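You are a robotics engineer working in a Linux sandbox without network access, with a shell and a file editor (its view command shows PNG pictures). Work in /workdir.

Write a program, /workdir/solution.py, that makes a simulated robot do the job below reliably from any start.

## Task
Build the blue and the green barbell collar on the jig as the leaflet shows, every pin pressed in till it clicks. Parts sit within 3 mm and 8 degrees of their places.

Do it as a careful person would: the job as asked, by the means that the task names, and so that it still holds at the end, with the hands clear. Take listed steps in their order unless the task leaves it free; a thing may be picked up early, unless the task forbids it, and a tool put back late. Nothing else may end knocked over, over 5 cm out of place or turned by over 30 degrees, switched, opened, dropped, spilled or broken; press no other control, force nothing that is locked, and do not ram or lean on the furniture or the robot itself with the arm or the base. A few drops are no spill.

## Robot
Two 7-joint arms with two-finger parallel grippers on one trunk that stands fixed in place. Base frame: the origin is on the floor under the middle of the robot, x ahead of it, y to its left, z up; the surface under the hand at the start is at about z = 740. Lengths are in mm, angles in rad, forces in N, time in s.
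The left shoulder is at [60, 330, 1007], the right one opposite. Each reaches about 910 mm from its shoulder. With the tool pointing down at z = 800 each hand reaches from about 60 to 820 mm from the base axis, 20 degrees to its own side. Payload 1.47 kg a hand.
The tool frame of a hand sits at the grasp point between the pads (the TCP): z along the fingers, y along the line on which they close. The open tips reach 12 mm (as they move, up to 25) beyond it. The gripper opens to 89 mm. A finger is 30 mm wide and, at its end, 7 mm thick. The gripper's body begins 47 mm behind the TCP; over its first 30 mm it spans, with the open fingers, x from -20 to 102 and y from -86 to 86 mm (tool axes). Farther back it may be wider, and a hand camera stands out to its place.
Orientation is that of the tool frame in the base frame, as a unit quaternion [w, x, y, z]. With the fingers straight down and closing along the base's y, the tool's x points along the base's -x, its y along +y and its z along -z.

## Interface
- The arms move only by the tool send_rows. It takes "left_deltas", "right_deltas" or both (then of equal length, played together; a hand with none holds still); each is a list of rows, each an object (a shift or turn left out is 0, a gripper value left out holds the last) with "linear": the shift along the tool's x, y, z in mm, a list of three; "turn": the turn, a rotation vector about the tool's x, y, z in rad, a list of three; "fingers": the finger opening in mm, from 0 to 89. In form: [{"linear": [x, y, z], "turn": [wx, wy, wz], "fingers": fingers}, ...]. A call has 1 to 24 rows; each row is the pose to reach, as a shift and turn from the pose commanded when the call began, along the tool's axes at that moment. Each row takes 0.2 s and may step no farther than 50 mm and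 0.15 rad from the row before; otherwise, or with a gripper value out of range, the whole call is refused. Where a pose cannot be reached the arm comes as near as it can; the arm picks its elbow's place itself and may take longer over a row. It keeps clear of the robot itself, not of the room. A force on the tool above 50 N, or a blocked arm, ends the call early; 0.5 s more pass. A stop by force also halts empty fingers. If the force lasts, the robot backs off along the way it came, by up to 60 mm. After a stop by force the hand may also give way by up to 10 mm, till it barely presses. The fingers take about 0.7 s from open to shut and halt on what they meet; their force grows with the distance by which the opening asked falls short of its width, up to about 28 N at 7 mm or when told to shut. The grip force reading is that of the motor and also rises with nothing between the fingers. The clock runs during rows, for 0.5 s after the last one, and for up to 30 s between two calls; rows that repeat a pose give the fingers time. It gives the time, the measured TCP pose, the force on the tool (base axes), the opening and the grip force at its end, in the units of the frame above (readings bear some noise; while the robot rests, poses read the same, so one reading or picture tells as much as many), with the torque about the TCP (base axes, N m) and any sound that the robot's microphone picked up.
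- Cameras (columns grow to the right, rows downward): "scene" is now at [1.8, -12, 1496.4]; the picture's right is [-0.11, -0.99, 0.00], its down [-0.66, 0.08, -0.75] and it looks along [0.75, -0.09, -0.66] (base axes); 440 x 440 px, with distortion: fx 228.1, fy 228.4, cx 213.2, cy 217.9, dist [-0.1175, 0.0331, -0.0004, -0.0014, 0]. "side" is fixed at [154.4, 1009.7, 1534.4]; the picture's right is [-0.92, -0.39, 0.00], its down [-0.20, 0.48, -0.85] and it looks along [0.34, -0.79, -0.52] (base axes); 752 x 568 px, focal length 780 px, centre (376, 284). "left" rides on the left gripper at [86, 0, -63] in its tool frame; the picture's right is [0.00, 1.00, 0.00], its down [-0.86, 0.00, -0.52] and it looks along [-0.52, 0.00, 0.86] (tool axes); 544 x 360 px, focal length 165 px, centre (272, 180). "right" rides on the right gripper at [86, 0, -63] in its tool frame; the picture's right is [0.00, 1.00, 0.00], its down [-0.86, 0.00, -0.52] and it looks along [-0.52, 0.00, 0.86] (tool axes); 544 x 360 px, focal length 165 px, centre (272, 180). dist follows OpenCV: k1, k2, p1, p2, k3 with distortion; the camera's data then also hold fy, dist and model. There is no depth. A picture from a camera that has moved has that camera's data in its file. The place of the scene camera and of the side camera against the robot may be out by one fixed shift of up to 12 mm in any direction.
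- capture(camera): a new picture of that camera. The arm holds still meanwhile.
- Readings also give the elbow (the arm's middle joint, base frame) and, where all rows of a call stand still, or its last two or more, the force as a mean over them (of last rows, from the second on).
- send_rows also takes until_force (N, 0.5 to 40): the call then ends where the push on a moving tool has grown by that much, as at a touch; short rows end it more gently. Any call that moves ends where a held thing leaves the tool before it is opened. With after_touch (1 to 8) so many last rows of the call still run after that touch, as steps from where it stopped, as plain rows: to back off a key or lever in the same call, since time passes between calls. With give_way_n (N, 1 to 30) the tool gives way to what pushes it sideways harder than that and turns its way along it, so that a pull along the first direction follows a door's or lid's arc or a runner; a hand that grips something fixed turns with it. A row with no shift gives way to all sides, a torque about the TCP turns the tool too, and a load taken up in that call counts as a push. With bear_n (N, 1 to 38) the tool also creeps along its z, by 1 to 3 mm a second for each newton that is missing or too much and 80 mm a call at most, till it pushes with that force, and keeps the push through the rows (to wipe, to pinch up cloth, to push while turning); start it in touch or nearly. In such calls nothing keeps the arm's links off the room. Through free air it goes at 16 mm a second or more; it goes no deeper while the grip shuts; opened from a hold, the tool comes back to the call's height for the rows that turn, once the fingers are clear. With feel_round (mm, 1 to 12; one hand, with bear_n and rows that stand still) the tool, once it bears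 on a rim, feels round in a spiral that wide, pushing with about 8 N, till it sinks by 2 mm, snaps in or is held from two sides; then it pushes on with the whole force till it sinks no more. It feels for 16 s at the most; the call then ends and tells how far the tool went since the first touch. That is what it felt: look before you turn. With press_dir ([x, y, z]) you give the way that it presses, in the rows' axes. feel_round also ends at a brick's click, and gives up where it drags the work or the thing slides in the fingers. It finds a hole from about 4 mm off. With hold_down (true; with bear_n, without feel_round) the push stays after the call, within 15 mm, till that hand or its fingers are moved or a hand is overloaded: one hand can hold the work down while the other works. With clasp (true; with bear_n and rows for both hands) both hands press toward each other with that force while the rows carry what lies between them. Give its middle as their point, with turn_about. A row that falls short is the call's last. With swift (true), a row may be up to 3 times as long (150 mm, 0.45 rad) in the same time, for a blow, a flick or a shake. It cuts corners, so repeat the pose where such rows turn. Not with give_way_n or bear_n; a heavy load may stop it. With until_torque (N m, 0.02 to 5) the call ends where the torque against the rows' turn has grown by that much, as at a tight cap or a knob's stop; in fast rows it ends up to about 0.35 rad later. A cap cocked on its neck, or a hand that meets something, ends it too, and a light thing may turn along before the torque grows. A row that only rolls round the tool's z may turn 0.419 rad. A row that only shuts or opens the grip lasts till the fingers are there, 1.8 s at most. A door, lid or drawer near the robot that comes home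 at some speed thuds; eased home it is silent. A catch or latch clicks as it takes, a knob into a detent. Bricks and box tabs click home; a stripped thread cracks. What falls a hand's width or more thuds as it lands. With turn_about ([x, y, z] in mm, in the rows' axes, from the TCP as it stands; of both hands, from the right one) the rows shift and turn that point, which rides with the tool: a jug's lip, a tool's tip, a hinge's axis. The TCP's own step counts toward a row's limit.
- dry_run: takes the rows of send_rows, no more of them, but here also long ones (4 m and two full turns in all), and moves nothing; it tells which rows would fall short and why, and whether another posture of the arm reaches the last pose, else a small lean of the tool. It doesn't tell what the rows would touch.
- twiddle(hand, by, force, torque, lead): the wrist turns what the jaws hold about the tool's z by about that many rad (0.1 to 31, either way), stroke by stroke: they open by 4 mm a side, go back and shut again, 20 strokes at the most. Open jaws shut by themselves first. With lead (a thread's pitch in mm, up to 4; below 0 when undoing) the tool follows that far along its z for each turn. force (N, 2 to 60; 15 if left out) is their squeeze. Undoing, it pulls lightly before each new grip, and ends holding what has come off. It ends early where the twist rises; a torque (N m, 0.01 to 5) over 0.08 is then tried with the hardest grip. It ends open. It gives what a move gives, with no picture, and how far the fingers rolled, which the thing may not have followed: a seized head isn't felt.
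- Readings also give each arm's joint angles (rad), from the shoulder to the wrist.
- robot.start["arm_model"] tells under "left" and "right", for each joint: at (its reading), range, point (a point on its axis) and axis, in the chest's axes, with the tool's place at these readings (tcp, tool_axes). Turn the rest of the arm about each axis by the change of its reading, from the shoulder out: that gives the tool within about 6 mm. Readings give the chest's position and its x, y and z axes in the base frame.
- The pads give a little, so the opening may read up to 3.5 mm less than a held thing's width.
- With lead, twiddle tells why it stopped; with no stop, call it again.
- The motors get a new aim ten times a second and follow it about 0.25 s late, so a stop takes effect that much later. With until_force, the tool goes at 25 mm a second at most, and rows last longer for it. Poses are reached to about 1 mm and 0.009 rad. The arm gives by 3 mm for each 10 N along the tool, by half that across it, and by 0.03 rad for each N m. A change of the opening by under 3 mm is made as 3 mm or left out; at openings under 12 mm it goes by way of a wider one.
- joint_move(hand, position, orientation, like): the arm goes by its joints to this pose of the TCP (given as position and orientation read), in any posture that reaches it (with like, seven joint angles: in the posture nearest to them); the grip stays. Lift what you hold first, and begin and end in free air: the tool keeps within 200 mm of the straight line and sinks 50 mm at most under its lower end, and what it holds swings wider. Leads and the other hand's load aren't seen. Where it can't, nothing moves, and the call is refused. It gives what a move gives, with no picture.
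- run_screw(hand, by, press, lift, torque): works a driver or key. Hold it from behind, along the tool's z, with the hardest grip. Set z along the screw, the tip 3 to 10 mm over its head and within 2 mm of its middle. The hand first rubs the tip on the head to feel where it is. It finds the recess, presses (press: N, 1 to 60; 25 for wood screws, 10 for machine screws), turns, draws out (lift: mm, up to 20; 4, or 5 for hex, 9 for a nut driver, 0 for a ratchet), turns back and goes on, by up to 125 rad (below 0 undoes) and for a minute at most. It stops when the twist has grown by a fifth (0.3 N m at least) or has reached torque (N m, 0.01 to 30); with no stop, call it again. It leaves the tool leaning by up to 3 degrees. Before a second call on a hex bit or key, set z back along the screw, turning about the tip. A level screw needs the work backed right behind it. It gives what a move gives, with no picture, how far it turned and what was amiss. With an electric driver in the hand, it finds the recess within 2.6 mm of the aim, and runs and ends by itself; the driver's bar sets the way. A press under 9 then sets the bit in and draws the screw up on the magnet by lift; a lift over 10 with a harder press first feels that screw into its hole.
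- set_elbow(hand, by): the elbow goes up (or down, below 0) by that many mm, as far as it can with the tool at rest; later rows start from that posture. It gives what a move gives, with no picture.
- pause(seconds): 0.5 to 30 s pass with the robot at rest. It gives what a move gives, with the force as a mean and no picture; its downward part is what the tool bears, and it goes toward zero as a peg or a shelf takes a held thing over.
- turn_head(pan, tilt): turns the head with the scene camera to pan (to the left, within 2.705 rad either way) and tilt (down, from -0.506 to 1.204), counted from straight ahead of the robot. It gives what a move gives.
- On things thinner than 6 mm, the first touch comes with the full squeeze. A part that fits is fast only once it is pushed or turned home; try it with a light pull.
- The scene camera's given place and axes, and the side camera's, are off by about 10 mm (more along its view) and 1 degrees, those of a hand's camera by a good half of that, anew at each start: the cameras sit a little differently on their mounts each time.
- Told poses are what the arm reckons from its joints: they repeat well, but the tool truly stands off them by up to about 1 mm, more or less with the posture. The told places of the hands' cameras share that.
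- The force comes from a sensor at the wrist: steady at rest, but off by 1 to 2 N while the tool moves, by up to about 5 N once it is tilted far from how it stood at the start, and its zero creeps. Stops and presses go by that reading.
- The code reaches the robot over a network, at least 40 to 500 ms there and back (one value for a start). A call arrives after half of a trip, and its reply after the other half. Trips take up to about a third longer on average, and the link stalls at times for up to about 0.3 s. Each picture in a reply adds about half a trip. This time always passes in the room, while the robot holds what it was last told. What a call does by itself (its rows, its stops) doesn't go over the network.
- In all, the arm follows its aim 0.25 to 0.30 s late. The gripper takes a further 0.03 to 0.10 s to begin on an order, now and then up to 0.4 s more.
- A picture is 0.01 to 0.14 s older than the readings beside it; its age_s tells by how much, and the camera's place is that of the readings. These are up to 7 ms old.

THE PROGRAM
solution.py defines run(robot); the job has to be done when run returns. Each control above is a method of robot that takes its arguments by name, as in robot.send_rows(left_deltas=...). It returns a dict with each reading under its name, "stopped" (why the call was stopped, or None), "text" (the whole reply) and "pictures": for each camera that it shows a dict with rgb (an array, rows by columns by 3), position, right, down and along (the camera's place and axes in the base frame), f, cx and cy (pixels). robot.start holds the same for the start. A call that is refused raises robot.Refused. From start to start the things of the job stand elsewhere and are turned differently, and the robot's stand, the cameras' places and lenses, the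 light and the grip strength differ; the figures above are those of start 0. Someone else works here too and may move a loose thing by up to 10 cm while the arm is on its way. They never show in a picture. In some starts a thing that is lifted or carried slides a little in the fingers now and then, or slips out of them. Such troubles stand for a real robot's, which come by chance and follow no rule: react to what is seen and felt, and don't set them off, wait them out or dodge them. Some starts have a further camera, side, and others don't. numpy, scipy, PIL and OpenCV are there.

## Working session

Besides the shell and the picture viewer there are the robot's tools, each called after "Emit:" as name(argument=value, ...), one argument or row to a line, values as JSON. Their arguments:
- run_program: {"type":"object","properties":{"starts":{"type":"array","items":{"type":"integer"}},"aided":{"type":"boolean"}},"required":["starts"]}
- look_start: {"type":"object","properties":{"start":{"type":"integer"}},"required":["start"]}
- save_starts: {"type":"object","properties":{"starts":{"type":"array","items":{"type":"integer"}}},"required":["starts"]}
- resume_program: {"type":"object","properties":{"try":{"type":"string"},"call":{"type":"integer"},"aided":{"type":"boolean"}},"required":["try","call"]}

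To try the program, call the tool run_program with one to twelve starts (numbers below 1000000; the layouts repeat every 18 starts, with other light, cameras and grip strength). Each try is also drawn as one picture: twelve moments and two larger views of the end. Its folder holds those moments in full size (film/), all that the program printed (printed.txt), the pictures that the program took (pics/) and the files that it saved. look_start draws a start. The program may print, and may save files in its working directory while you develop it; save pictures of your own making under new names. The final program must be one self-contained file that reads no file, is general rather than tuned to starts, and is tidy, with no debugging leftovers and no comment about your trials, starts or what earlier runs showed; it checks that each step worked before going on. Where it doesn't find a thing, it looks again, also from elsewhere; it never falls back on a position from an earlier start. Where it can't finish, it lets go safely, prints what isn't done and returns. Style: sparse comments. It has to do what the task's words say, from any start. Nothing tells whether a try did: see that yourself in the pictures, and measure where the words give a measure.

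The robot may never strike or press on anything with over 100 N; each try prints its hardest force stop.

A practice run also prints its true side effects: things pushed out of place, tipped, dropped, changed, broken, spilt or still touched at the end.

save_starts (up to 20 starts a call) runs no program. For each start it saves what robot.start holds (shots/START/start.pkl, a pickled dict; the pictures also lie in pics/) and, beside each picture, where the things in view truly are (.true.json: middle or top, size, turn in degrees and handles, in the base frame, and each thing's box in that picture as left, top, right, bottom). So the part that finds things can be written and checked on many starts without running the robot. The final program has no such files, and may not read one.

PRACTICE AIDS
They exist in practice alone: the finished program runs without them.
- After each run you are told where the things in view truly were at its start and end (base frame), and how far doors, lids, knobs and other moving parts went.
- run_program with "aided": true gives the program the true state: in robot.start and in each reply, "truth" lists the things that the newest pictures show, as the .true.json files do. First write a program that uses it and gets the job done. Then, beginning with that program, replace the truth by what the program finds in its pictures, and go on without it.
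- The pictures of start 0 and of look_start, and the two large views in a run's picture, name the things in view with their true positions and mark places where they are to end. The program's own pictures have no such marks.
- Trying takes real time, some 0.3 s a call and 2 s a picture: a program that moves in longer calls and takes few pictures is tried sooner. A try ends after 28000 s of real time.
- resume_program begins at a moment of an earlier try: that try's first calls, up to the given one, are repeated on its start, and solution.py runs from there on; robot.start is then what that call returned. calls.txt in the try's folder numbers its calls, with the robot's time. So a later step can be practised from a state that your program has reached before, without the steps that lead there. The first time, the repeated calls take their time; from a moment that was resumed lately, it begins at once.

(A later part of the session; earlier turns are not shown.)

View /workdir/v/a.png

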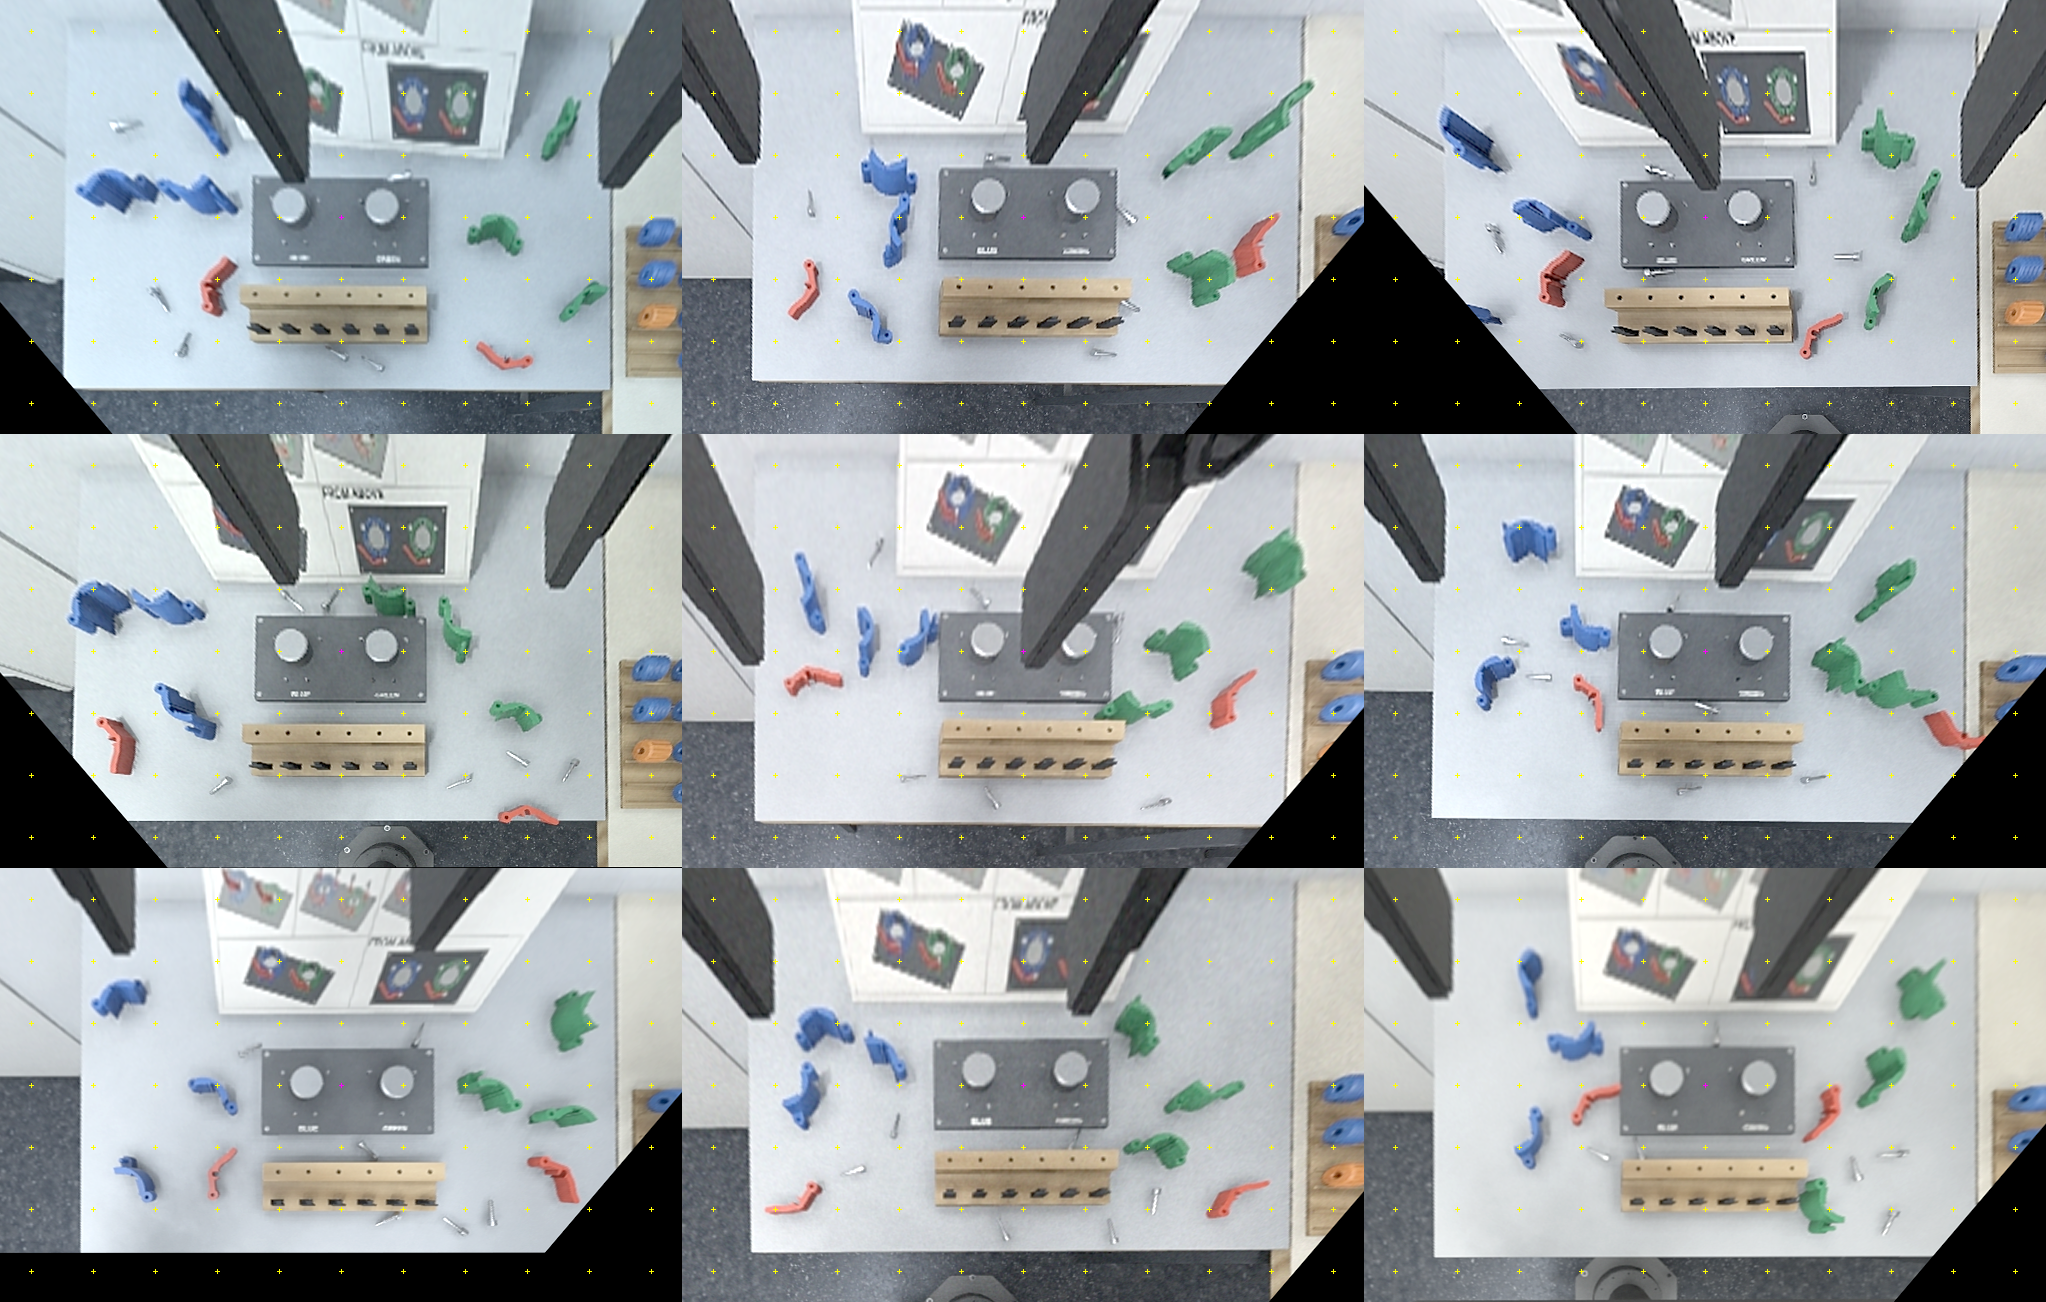

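```bash
cd /workdir; ls; ls dev runs shots | head -80; cat dev/base.py; cat dev/rect.py
```

```text
dev
pics
runs
shots
solution.py
start0
v
dev:
base.py
e1.py
e2.py
e3.py
f1.py
f2.py
f3.py
f4.py
fitshape.py
par1.pkl
par3.pkl
par4.pkl
rect.py

runs:
002_start2
003_start0
004_start0
005_start0

shots:
0
1
10
11
12
13
14
15
16
17
2
3
4
5
6
7
8
9
import numpy as np, pickle, time
from scipy.spatial.transform import Rotation as Rot
def qR(q): return Rot.from_quat([q[1],q[2],q[3],q[0]]).as_matrix()
def rv(v): return Rot.from_rotvec(v).as_matrix()
DOWN=np.diag([-1.,1,-1])
CAM=np.array([86,0,-63.])
def Rz(a): return rv([0,0,a])
def Ry(a): return rv([0,a,0])
def Rx(a): return rv([a,0,0])
class Bot:
    def __init__(s,robot):
        s.r=robot; s.last=robot.start; s.shots=[]; s.log=[]
        s.cmd={h:s.pose(h) for h in ('left','right')}
    def pose(s,h): return np.array(s.last[h+'_position'],float),qR(s.last[h+'_orientation'])
    def go(s,h,p=None,R=None,f=None,step=45,ang=0.14,hold=0,say=False,**kw):
        p0,R0=s.cmd[h]
        p=p0 if p is None else np.array(p,float)
        if R is None: R=R0
        while True:
            p0,R0=s.cmd[h]
            d=R0.T@(p-p0); w=Rot.from_matrix(R0.T@R).as_rotvec()
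            n=max(1,int(np.ceil(max(np.linalg.norm(d)/step,np.linalg.norm(w)/ang))))
            rows=[]
            m=min(n,24-hold)
            for i in list(range(1,m+1))+[m]*hold:
                r={'linear':(d*i/n).tolist(),'turn':(w*i/n).tolist()}
                if f is not None: r['fingers']=f
                rows.append(r)
            s.last=s.r.send_rows(**{h+'_deltas':rows},**kw)
            s.cmd[h]=(p0+R0@d*m/n,R0@rv(w*m/n))
            pm,Rm=s.pose(h)
            s.log.append((h,s.cmd[h],kw,{k:v for k,v in s.last.items() if k not in('pictures','truth')}))
            if say: print(h,'cmd',np.round(s.cmd[h][0],1),'err',np.round(pm-s.cmd[h][0],1),np.round(Rot.from_matrix(Rm@s.cmd[h][1].T).as_rotvec()*1000),'F',s.last[h+'_force'],'gap',s.last[h+'_finger_gap'],s.last[h+'_grip_force'],s.last['clock'])
            if s.last['stopped']:
                print('STOP',s.last['stopped']); s.cmd[h]=s.pose(h); break
            if np.linalg.norm(pm-s.cmd[h][0])>20: print('SHORT'); s.cmd[h]=s.pose(h); break
            if n==m: break
        return s.last
    def cap(s,c,tag=''):
        r=s.r.capture(camera=c)
        s.shots.append((tag,c,{**s.last,**r})); return r
    def save(s,n='shots.pkl'): pickle.dump(s.shots,open(n,'wb')); pickle.dump(s.log,open('log.pkl','wb'))
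import numpy as np,cv2,json
from PIL import Image
def load(p):
    c=json.load(open(p+'.json')); c['rgb']=np.array(Image.open(p+'.png').convert('RGB')); return c
def proj(c,X):
    R=np.array([c['right'],c['down'],c['along']]); q=(X-np.array(c['position']))@R.T
    return np.stack([c['cx']+c['f']*q[...,0]/q[...,2],c['cy']+c['f']*q[...,1]/q[...,2]],-1)
def rect(c,o,ex,ey,w,h,s,interp=cv2.INTER_CUBIC):
    u,v=np.meshgrid((np.arange(int(w*s))-w*s/2)/s,(np.arange(int(h*s))-h*s/2)/s)
    X=np.array(o)+u[...,None]*np.array(ex)+v[...,None]*np.array(ey)
    p=proj(c,X).astype(np.float32)
    return cv2.remap(c['rgb'],p[...,0],p[...,1],interp)
def sheet(ims,n,path):
    h=max(i.shape[0] for i in ims);w=max(i.shape[1] for i in ims)
    W=np.zeros((h*((len(ims)+n-1)//n),w*n,3),np.uint8)
    for k,i in enumerate(ims):
        if i.ndim==2: i=np.dstack([i]*3)
        W[k//n*h:k//n*h+i.shape[0],k%n*w:k%n*w+i.shape[1]]=i
    Image.fromarray(W).save(path)
def en(im,g=0.7):
    im=im.astype(np.float32); im=(im.clip(0)/np.percentile(im,99.5))**g*255; return im.clip(0,255).astype(np.uint8)
def top(c,x,y,z,w,h,s,yaw=0):
    ca,sa=np.cos(yaw),np.sin(yaw)
    return rect(c,[x,y,z],[ca,sa,0],[sa,-ca,0],w,h,s)
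def grid(im,s,step=10):
    im=im.copy();h,w=im.shape[:2]
    for k in range(-30,31):
        for j in range(-30,31):
            u=int(round(w/2+k*step*s));v=int(round(h/2+j*step*s))
            if 0<=u<w and 0<=v<h: cv2.drawMarker(im,(u,v),(255,255,0) if (k or j) else (255,0,255),cv2.MARKER_CROSS,5,1)
    return im
```

```bash
cd /workdir; cat dev/fitshape.py; cat dev/f1.py; cat dev/f4.py; cat dev/f2.py
```

```text
# offline: parametric shape + camera mount bundle adjustment
import sys,pickle; sys.path.insert(0,'/workdir/dev')
from rect import *
from base import qR,rv,Rot
from scipy import ndimage as ndi
def T4(R=np.eye(3),p=(0,0,0)):
    T=np.eye(4);T[:3,:3]=R;T[:3,3]=p;return T
def flat(x,y,z,a): return T4(rv([0,0,a]),(x,y,z))
def ap(T,P): return P@T[:3,:3].T+T[:3,3]
inv=np.linalg.inv
def arc(c,r,a0,a1,n):
    a=np.radians(np.linspace(a0,a1,n)); return np.array(c)+r*np.c_[np.cos(a),np.sin(a)]
def disc(c,r,n=24): return arc(c,r,0,360,n+1)[:-1]
def box(x0,x1,y0,y1): return np.array([[x0,y0],[x1,y0],[x1,y1],[x0,y1]],float)
def rot2(P,a):
    a=np.radians(a); return np.array(P,float)@np.array([[np.cos(a),np.sin(a)],[-np.sin(a),np.cos(a)]])
def ccw(P):
    return P if np.sum(P[:,0]*np.roll(P[:,1],-1)-P[:,1]*np.roll(P[:,0],-1))>0 else P[::-1]
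class Shape:
    def __init__(s,fn,par,step=2.0,res=0.25):
        s.fn=fn; pr=s.prisms(par); s.res=res
        allp=np.vstack([p[0] for p in pr]); s.lo=allp.min(0)-3; sz=((allp.max(0)+3-s.lo)/res).astype(int)
        s.zs=np.unique([z for p in pr for z in p[1:3]]); s.m=np.zeros((len(s.zs)+1,sz[1],sz[0]),np.uint8)
        for P,z0,z1 in pr:
            for k in range(1,len(s.zs)):
                if z0<(s.zs[k-1]+s.zs[k])/2<z1: cv2.fillPoly(s.m[k],[np.round((P-s.lo)/res*16).astype(np.int32)],1,shift=4)
        idx=[]
        for i,(P,z0,z1) in enumerate(pr):
            L=np.linalg.norm(np.roll(P,-1,0)-P,axis=1); cs=np.r_[0,np.cumsum(L)]
            n=max(10,int(cs[-1]/step)); t=(np.arange(n)+.5)/n*cs[-1]; j=np.searchsorted(cs,t)-1
            for lev in ((1,) if z0==z1 else (0,1)):
                for jj,f in zip(j,(t-cs[j])/L[j]): idx.append((i,jj,f,lev))
        s.idx=np.array(idx); P,Tn=s.pts(pr,s.idx); N=np.c_[Tn[:,1],-Tn[:,0],0*Tn[:,0]]
        up=np.c_[0*P[:,:2],2*s.idx[:,3]-1]; mark=np.array([pr[int(i)][1]==pr[int(i)][2] for i in s.idx[:,0]])
        keep=mark|(~s.inside(P+.6*N-.6*up)&~s.inside(P-.6*N+.6*up))
        s.idx=s.idx[keep]; s.off=(np.where(mark[:,None],0,.45*N)+.3*up)[keep]; s.pr=pr
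    def prisms(s,par): return [(ccw(np.array(P,float)),a,b) for P,a,b in s.fn(par)]
    def inside(s,X):
        u=np.round((X[...,:2]-s.lo)/s.res).astype(int); k=np.searchsorted(s.zs,X[...,2])
        return s.m[k,u[...,1].clip(0,s.m.shape[1]-1),u[...,0].clip(0,s.m.shape[2]-1)]>0
    def pts(s,pr,idx):
        P=np.zeros((len(idx),3));Tn=P.copy()
        for i in np.unique(idx[:,0]).astype(int):
            m=idx[:,0]==i; O,z0,z1=pr[i]; j=idx[m,1].astype(int); f=idx[m,2]; a=O[j]; b=O[(j+1)%len(O)]
            P[m,:2]=a+(b-a)*np.maximum(f,0)[:,None]; P[m,2]=z0+(z1-z0)*idx[m,3]
            d=(b-a)/np.linalg.norm(b-a,axis=1)[:,None]
            Tn[m]=np.where(f[:,None]<0,[0,0,1],np.c_[d,0*f])
        return P,Tn
    def view_idx(s,cam):
        idx=[];off=[]
        for i,(O,z0,z1) in enumerate(s.pr):
            if z1-z0<3: continue
            d=np.roll(O,-1,0)-O; n=np.c_[d[:,1],-d[:,0]]/np.linalg.norm(d,axis=1)[:,None]
            fc=np.sum(n*(cam[:2]-O),1)>0; dp=np.roll(d,1,0)
            for j in np.nonzero((fc!=np.roll(fc,1))&(dp[:,0]*d[:,1]-dp[:,1]*d[:,0]>0))[0]:
                m=n[j]+n[j-1]; m/=np.linalg.norm(m)
                k=max(2,int((z1-z0)/2.5))
                for l in (np.arange(k)+.5)/k: idx.append((i,j,-1,l)); off.append([*(.6*m),0])
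        if not idx: return s.idx,s.off
        return np.vstack([s.idx,idx]),np.vstack([s.off,off])
STEPS=np.r_[0:10:.7,10:120:1.5]
def hidden(X,cam,solids):
    d=cam-X; d/=np.linalg.norm(d,axis=1)[:,None]; Q=X[:,None]+d[:,None]*STEPS[:,None]; h=np.zeros(len(X),bool)
    for sh,T in solids: h|=sh.inside(ap(inv(T),Q)).any(1)
    return h
def tipz(g): return 12.2-42.04+np.sqrt(55**2-(35.465-(89-g)/2)**2)
NOM=T4(np.array([[0,1,0],[-0.8562,0,-0.5166],[-0.5166,0,0.8562]]).T,(86.3,0,-62.6))
u_,_,v_=np.linalg.svd(NOM[:3,:3]);NOM[:3,:3]=u_@v_
class View:
    def __init__(s,h,r,src='cam'):
        c=r['pictures'][h]; s.h=h; s.rgb=c['rgb']; s.img=cv2.GaussianBlur(c['rgb'].astype(np.float32),(0,0),.6); s.f=c['f']; s.c=np.array([c['cx']-.5,c['cy']-.5])
        u,_,v=np.linalg.svd(np.array([c['right'],c['down'],c['along']]).T)
        s.told=T4(u@v,c['position']); s.gap=r.get(h+'_finger_gap',89); s.tcp=r.get(h+'_position')
        if src=='tool': s.told[:3,3]=np.array(s.tcp)+s.told[:3,:3]@NOM[:3,:3].T@NOM[:3,3]
    def proj(s,Q): return s.c+s.f*Q[:,:2]/np.maximum(Q[:,2:],1)
def gripmask(v,mount):
    m=np.zeros(v.rgb.shape[:2],np.uint8); g=v.gap/2; t=tipz(v.gap); Ti=inv(NOM@mount)
    for sg in (-1,1):
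        for pts in ([(x,sg*y,z) for x in (-19,19) for y,z in ((g-2,t+2),(g+9,t+2),(g+17,t-17),(g+24,t-42),(g-2,t-48))],[(x,sg*y,z) for x in (-21,21) for y,z in ((g+24,t-38),(g,t-45),(g+60,t-70),(60,-60),(5,-60))]):
            cv2.fillConvexPoly(m,cv2.convexHull(v.proj(ap(Ti,np.array(pts,float))).astype(np.int32)),1)
    m[325:]=1
    return m
def measure(v,uv,n,rng,mincon=2.0):
    t=np.arange(-rng-1,rng+1.01,.5); tt=np.c_[-n[:,1],n[:,0]]
    pr=0
    for k in (-.7,.7):
        g=(uv[:,None]+n[:,None]*t[:,None]+tt[:,None]*k).astype(np.float32)
        pr=pr+cv2.remap(v.img,g[...,0],g[...,1],cv2.INTER_CUBIC)/2
    G=np.linalg.norm(pr[:,2:]-pr[:,:-2],axis=2); t=t[1:-1]
    pk=(G[:,1:-1]>=G[:,2:])&(G[:,1:-1]>G[:,:-2]); sc=np.where(pk,G[:,1:-1]**.6*np.exp(-.5*(t[1:-1]/(rng*.7))**2),0)
    j=sc.argmax(1)+1; i=np.arange(len(j)); a,b,c=G[i,j-1],G[i,j],G[i,j+1]
    d=t[j]+.25*(a-c)/np.minimum(a-2*b+c,-1e-6)
    return d,np.where((sc.max(1)>0)&(b>mincon),np.minimum(b/12,1),0)
def mountT(p,h): return T4(rv(np.array([p[h+k] for k in ('rx','ry','rz')])/100),[p[h+k] for k in ('x','y','z')])
def adjust(par,free,objs,views,ranges,verbose=True,prior=0.05,pervw=0):
    # objs: list of (shape fn, pose fn(par,view), view filter, max distance)
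    for i,v in enumerate(views):
        if not hasattr(v,'d'): v.d=np.zeros(3)
    def camT(p,v):
        T=v.told@mountT(p,v.h); T[:3,3]+=v.d; return T
    for rng in ranges:
        shapes=[Shape(o[0],par,step=o[3] if len(o)>3 else 2) for o in objs]; rows=[]
        pert=[]
        for k in free:
            q=dict(par);q[k]+=.01;pert.append((q,[sh.prisms(q) for sh in shapes]))
        nv=len(views)*3 if pervw else 0
        for vi,v in enumerate(views):
            C=camT(par,v); gm=gripmask(v,mountT(par,v.h)); v.draw=[]
            sol=[(sh,o[1](par,v,C)) for sh,o in zip(shapes,objs)]
            for oi,(sh,T) in enumerate(sol):
                if not objs[oi][2](v): continue
                idx,off=sh.view_idx(ap(inv(T),C[:3,3])); P,Tn=sh.pts(sh.pr,idx); M=inv(C)@T; Q=ap(M,P); uv=v.proj(Q)
                ok=(Q[:,2]>15)&(np.linalg.norm(Q,axis=1)<230)&(uv>4+rng).all(1)&(uv<[540-rng,356-rng]).all(1)
                if not getattr(objs[oi][0],'finger',0): ok[ok]=gm[uv[ok,1].astype(int),uv[ok,0].astype(int)]==0
                if ok.sum()<5: continue
                ok[ok]=~hidden(ap(T,(P+off)[ok]),C[:3,3],sol if not getattr(objs[oi][0],'finger',0) else [(sh,T)])
                if ok.sum()<5: continue
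                idx,P,Tn,uv=idx[ok],P[ok],Tn[ok],uv[ok]; t=v.proj(ap(M,P+.1*Tn))-uv; t/=np.linalg.norm(t,axis=1)[:,None]+1e-9; n=np.c_[t[:,1],-t[:,0]]
                d,w=measure(v,uv,n,rng); J=np.zeros((len(d),len(free)+nv))
                for k,(q,prs) in enumerate(pert):
                    Cq=camT(q,v); Mq=inv(Cq)@objs[oi][1](q,v,Cq)
                    J[:,k]=np.sum((v.proj(ap(Mq,sh.pts(prs[oi],idx)[0]))-uv)*n,1)/.01
                if pervw:
                    for k in range(3):
                        Cq=C.copy();Cq[k,3]+=.01
                        J[:,len(free)+3*vi+k]=np.sum((v.proj(ap(inv(Cq)@objs[oi][1](par,v,Cq),P))-uv)*n,1)/.01
                rows.append((J,d,w)); v.draw.append((uv,n,d,w))
        J=np.vstack([r[0] for r in rows]);d=np.concatenate([r[1] for r in rows]);w=np.concatenate([r[2] for r in rows]); x=np.zeros(J.shape[1])
        pw=np.r_[np.full(len(free),prior),np.full(nv,pervw)]; x0=np.r_[np.zeros(len(free)),np.concatenate([v.d for v in views]) if pervw else []]
        for it in range(8):
            ww=w/(1+((d-J@x)/(max(.3,rng*.15)*(3 if it<2 else 1)))**2); H=(J*ww[:,None]).T@J+np.diag(pw); x=np.linalg.solve(H,(J*ww[:,None]).T@d-pw*x0)
        for k,dx in zip(free,x): par[k]+=dx
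        if pervw:
            for vi,v in enumerate(views): v.d=v.d+x[len(free)+3*vi:][:3]
        if verbose: print(f'rng {rng} n {len(d)} med {np.median(abs(d-J@x)[w>0]):.3f} step {abs(x).max():.2f}')
    return par
def show(v,k=3,crop=None):
    im=cv2.resize(en(v.rgb),None,fx=k,fy=k,interpolation=cv2.INTER_CUBIC); al=[]
    for uv,n,d,w in v.draw:
        for p,nn,dd,ww in zip(uv,n,d,w):
            a=(p+.5)*k-.5; al.append(a)
            cv2.circle(im,tuple(np.round(a*8).astype(int)),8,(255,255,0) if ww>0 and abs(dd)<.7 else (255,0,0),-1,cv2.LINE_AA,3)
    if crop and al:
        c=np.mean(al,0).astype(int); x=int(np.clip(c[0]-crop//2,0,im.shape[1]-crop)); y=int(np.clip(c[1]-crop//2,0,im.shape[0]-crop)); im=im[y:y+crop,x:x+crop]
    return im
from fitshape import *
src=sys.argv[1] if len(sys.argv)>1 else 'cam'
S=pickle.load(open('/workdir/runs/005_start0/shots.pkl','rb'))
V=[View(h,r,src) for t,h,r in S if t=='cal']
if src=='cam':
  S4=pickle.load(open('/workdir/runs/004_start0/shots.pkl','rb'))
  V+=[View(h,r) for t,h,r in S4[3:11]]
def jig(p):
    pr=[(box(-p['jw'],p['jw'],p['j0'],p['j1']),-p['jh'],0)]
    for s in (-1,1):
        pr+=[(disc((s*p['bx'],0),p['br'],48),0,p['bh']),(disc((s*p['bx'],0),p['br2'],48),p['bh2'],p['bh2'])]
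        for y in (p['s0'],p['s1']): pr.append((disc((s*p['sx'],y),p['sr']),p['sh'],p['sh']))
    return pr
def rack(p):
    pr=[(box(-p['rw'],p['rw'],p['r0'],p['r1']),0,p['rh0']),(box(-p['rw'],p['rw'],p['r1'],p['r2']),0,p['rh1'])]
    for k in range(6):
        pr.append((disc(((k-2.5)*46,p['hy']),p['hr']),p['rh1'],p['rh1']))
        pr.append((box(-p['pw'],p['pw'],p['p0'],p['p1'])+[(k-2.5)*46,0],p['rh0'],p['ph']))
        pr.append((np.array([[-p['d1'],p['p1']],[p['d1'],p['p1']],[p['d2'],p['p2']],[-p['d2'],p['p2']]])+[(k-2.5)*46,0],p['rh0'],p['ph']))
    return pr
par=dict(jw=140,j0=-77,j1=60,jh=8,bx=70,br=25,bh=16,br2=23,bh2=18,s0=-70,s1=53,sx=133,sr=4,sh=.5,jx=677,jy=-3,jz=748,ja=-np.pi/2,
 rw=135,r0=-14,r1=40,r2=66,rh0=10,rh1=26,hy=53,hr=3.5,pw=10,p0=-4,p1=-1,p2=4,d1=4,d2=6,ph=40,rx=487,ry=-3,ra=-np.pi/2,tz=740)
for k in ('x','y','z','rx','ry','rz'): par['right'+k]=0
objs=[(jig,lambda p,v,C:flat(p['jx'],p['jy'],p['jz'],p['ja']),lambda v:1,3),(rack,lambda p,v,C:flat(p['rx'],p['ry'],p['tz'],p['ra']),lambda v:1,3)]
cam=['right'+k for k in ('x','y','z','rx','ry','rz')]
adjust(par,cam+['jx','jy'],objs[:1],V,[12,8,6],prior=1)
adjust(par,cam+['jx','jy','jw','j0','j1','jz','r0','r1','r2','rh0','rh1','rw','ry','hy','bh2'],objs,V,[8,6,4,4],prior=1)
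free=[k for k in par if k not in('tz','rx','ph')]
adjust(par,free,objs,V,[4,3,2,2,1.5])
print({k:round(float(v),2) for k,v in par.items()})
adjust(par,free,objs,V,[2,1.5],pervw=3)
print({k:round(float(v),2) for k,v in par.items()})
print(np.round([v.d for v in V],2).T)
pickle.dump(par,open('/workdir/dev/par1.pkl','wb'))
sheet([show(V[i],2) for i in (1,6,8,4)],2,'/workdir/v/a.png')
from fitshape import *
S=pickle.load(open('/workdir/runs/005_start0/shots.pkl','rb')); S4=pickle.load(open('/workdir/runs/004_start0/shots.pkl','rb'))
par=pickle.load(open('par1.pkl','rb'))
V=[]
for t,h,r in S+S4:
    if t.split('_')[0] in ('hinge','catch','lever','lock'): v=View(h,r); v.tag=t.split('_')[0]; V.append(v)
for k in ('x','y','z','rx','ry','rz'): par['left'+k]=0
def slot(p):
    r=p['ri']; h=[(p['sw'],np.sqrt(r*r-p['sw']**2)),(p['sw'],p['sy']),(p['nw'],p['sy']),(p['dw'],p['dy'])]
    return np.array(h+[(-x,y) for x,y in h[::-1]])
def wall(p,a0,a1,mid,cut0=False,cut1=False):
    s=np.degrees(np.arcsin(p['sw']/p['ri']))
    def end(a,sg,cut):
        if not cut: return np.vstack([arc((0,0),p['ri'],a,a,1),arc((0,0),p['ro'],a,a,1)]),a
        ak=90+round((a-90)/120+.5)*120-60; K=arc((0,0),p['kR'],ak,ak,1)[0]
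        da=np.degrees(np.arccos((p['ro']**2+p['kR']**2-p['cut']**2)/(2*p['ro']*p['kR']))); ao=ak+sg*da
        u=arc((0,0),1,a,a,1)[0]; b=u@K; rr=b-np.sqrt(b*b-K@K+p['cut']**2)
        A=u*rr-K;B=arc((0,0),p['ro'],ao,ao,1)[0]-K; t0=np.degrees(np.arctan2(A[1],A[0])); t1=np.degrees(np.arctan2(B[1],B[0])); t1=t0+(t1-t0+180)%360-180
        return np.vstack([u*p['ri'],arc(K,p['cut'],t0,t1,6)]),ao
    e0,o0=end(a0,1,cut0); e1,o1=end(a1,-1,cut1)
    return np.vstack([e0,arc((0,0),p['ro'],o0,o1,40)[1:-1],e1[::-1],arc((0,0),p['ri'],a1,mid+s,14)[1:-1],rot2(slot(p)[::-1],mid-90),arc((0,0),p['ri'],mid-s,a0,14)[1:-1]])
def hinge(p):
    pr=[(wall(p,30+p['ga'],150-p['ga'],90),0,p['hk']),(wall(p,30+p['ga'],150-p['ga'],90,1,1),p['hk'],p['H'])]
    for a in (30,150):
        K=arc((0,0),p['kR'],a,a,1)[0]; pr+=[(disc(K,p['kr']),0,p['hk']),(disc(K,p['hr2']),p['hk'],p['hk'])]
    return pr
def side(p,post):
    K=arc((0,0),p['kR'],150,150,1)[0]; L=np.array([-p['lx'],p['ly']])
    lug=np.vstack([arc(L,p['lr'],p['la']-90,p['la']+90,13),L+rot2([(-p['ll'],p['lr2']),(-p['ll'],-p['lr2'])],p['la'])])
    pr=[(wall(p,150+p['ga'],270-p['gb'],p['sa'],1),0,p['hu']),(wall(p,150+p['ga'],270-p['gb'],p['sa']),p['hu'],p['H']),(disc(K,p['kr']),p['hu'],p['H']),(disc(K,p['hr1']),p['H'],p['H']),(lug,0,p['hl'])]
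    if post: return pr+[(disc(L,p['postr']),p['hl'],p['posth']),(disc(L,p['postr2']),p['posth2'],p['posth2'])]
    return [(P*[-1,1],a,b) for P,a,b in pr+[(disc(L,p['hr3']),p['hl'],p['hl'])]]
def catch(p): return side(p,1)
def lever(p): return side(p,0)
def capsule(a,b,r):
    a=np.array(a);b=np.array(b);t=np.degrees(np.arctan2(*(b-a)[::-1])); return np.vstack([arc(b,r,t-90,t+90,9),arc(a,r,t+90,t+270,9)])
def lock(p):
    E=np.array([p['lx'],p['ly']]); N=np.array([p['nx'],p['ly']]); 
    pts=[(p[f'c{i}x'],p[f'c{i}y']) for i in range(5)]
    t=np.degrees(np.arccos(p['uw']/p['nr']))
    notch=N+rot2(np.vstack([arc((0,0),p['nr'],180-t,360+t,30),arc((0,p['uy']),p['uw'],0,-180,12)]),p['na'])
    return [(disc(E,p['er']),0,p['LH']),(disc(E,p['hr4']),p['LH'],p['LH']),(notch,0,p['LH']),(capsule(E+[0,p['e0']],(p['a0x'],p['a0y']),p['w0']),0,p['LH'])]+[(capsule(a,b,p['w1']),0,p['LH']) for a,b in zip(pts[:3],pts[1:4])]
par.update(ri=28.5,ro=38.5,sw=10.3,sy=28.6,nw=4.3,dw=6.5,dy=34,kR=42,cut=9,ga=1,gb=3,hk=20,hu=20,H=40,kr=8.5,hr1=3.3,hr2=3,hr3=3,hr4=3.3,lx=17,ly=-47,lr=8,lr2=8,la=250,ll=14,hl=20,postr=3.5,posth=38,postr2=2.5,posth2=40,
  er=9,LH=20,nx=-17,ny=-47,nr=10,uw=4,uy=0,na=0,e0=-1,a0x=-7,a0y=-51.5,w0=4.5,w1=4.5,c0x=-25.5,c0y=-50,c1x=-38,c1y=-42.5,c2x=-49,c2y=-29,c3x=-59,c3y=-20,c4x=0,c4y=0,tzl=740,tzr=740.7)
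tr={'hinge':((642,-250),-105,(0,25.5)),'catch':((693,207),-18,(-23.7,-12.7)),'lever':((698,326),49,(23.7,-12.7)),'lock':((558,187),180,(-18,-36))}
for n,(c,a,o) in tr.items():
    x,y=np.array(c)-rot2(o,a); par.update({n+'_x':x,n+'_y':y,n+'_a':np.radians(a)*30})
def ob(n): return (globals()[n],lambda p,v,C:flat(p[n+'_x'],p[n+'_y'],p['tzr' if n=='hinge' else 'tzl'],p[n+'_a']/30),lambda v:v.tag==n,1.2)
objs=[ob(n) for n in tr]
poses=[n+k for n in tr for k in('_x','_y','_a')]; cam=['left'+k for k in ('x','y','z','rx','ry','rz')]
par=pickle.load(open('par3.pkl','rb')); par.update(sa=207.5,w1=4.5,c0x=-21,c0y=-50,c1x=-36,c1y=-41.5,c2x=-48,c2y=-27.5,c3x=-57,c3y=-20,a0x=-12,a0y=-50)
adjust(par,poses,objs,V,[5,4],prior=.5)
shape='sa uy ri ro sw sy nw dw dy kR cut ga gb hk hu H kr hr1 hr2 hr3 hr4 lx ly lr lr2 la hl postr posth postr2 posth2 er LH nx nr uw na e0 a0y w0 w1 c0y c1x c1y c2x c2y c3x c3y tzl tzr'.split()
adjust(par,cam+poses+shape,objs,V,[4,3,3,2,2],prior=1)
adjust(par,cam+poses+shape,objs,V,[3,2,2,1.5,1.5,1.5],prior=1,pervw=5)
print({k:round(float(par[k]),2) for k in cam+poses+shape})
print(np.round([v.d for v in V],1).T)
pickle.dump(par,open('/workdir/dev/par4.pkl','wb'))
sheet([show(V[i],4,540) for i in (12,19,21,24,30,31,36,37)],4,'/workdir/v/a.png')
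from fitshape import *
exec(open('f1.py').read().split("par=dict")[0].split("src=sys")[1].split('\n',1)[1].replace("src","'cam'"))
par=pickle.load(open('par1.pkl','rb'))
for v in V: v.tag='cal'
VF=[View(h,r) for t,h,r in S if t.startswith('fing')]
for v in VF: v.tag='fing'
def finger(p):
    return [(box(p['pi'],p['pt'],-p['pl'],-p['pz']),-p['px'],p['px']),
      ([(p['pt'],-p['fz']),(p['ft'],-p['fz']),(p['ft2'],-p['sz']),(p['st'],-p['sz2']),(p['st2'],-38),(p['pt'],-38)],-p['fx'],p['fx']),
      (disc((p['ky'],-p['kz']),p['kr']),p['kx'],p['kx'])]
finger.finger=1
par.update(pi=0,pt=2,pl=42,pz=1,px=15,fz=0,ft=7,ft2=7.5,sz=18,sz2=18.5,st=13,st2=14,fx=16,ky=17,kz=44,kr=4,kx=19,dz=0)
def fpose(sg):
    def f(p,v,C):
        tool=C@inv(NOM@mountT(p,v.h))
        return tool@T4(np.array([[0,0,1],[sg,0,0],[0,1,0]]),(0,sg*v.gap/2,tipz(v.gap)))
    return f
objs=[(jig,lambda p,v,C:flat(p['jx'],p['jy'],p['jz'],p['ja']),lambda v:v.tag=='cal',3),(rack,lambda p,v,C:flat(p['rx'],p['ry'],p['tz'],p['ra']),lambda v:v.tag=='cal',3)]
fo=[(finger,fpose(sg),lambda v:v.tag=='fing',1) for sg in (-1,1)]
adjust(par,['fx'],fo,VF,[1],prior=1e6)
def sh2(v):
    return show(v,5)[180*5:330*5,150*5:400*5]
sheet([sh2(VF[i]) for i in (0,2)],1,'/workdir/v/a.png')
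```

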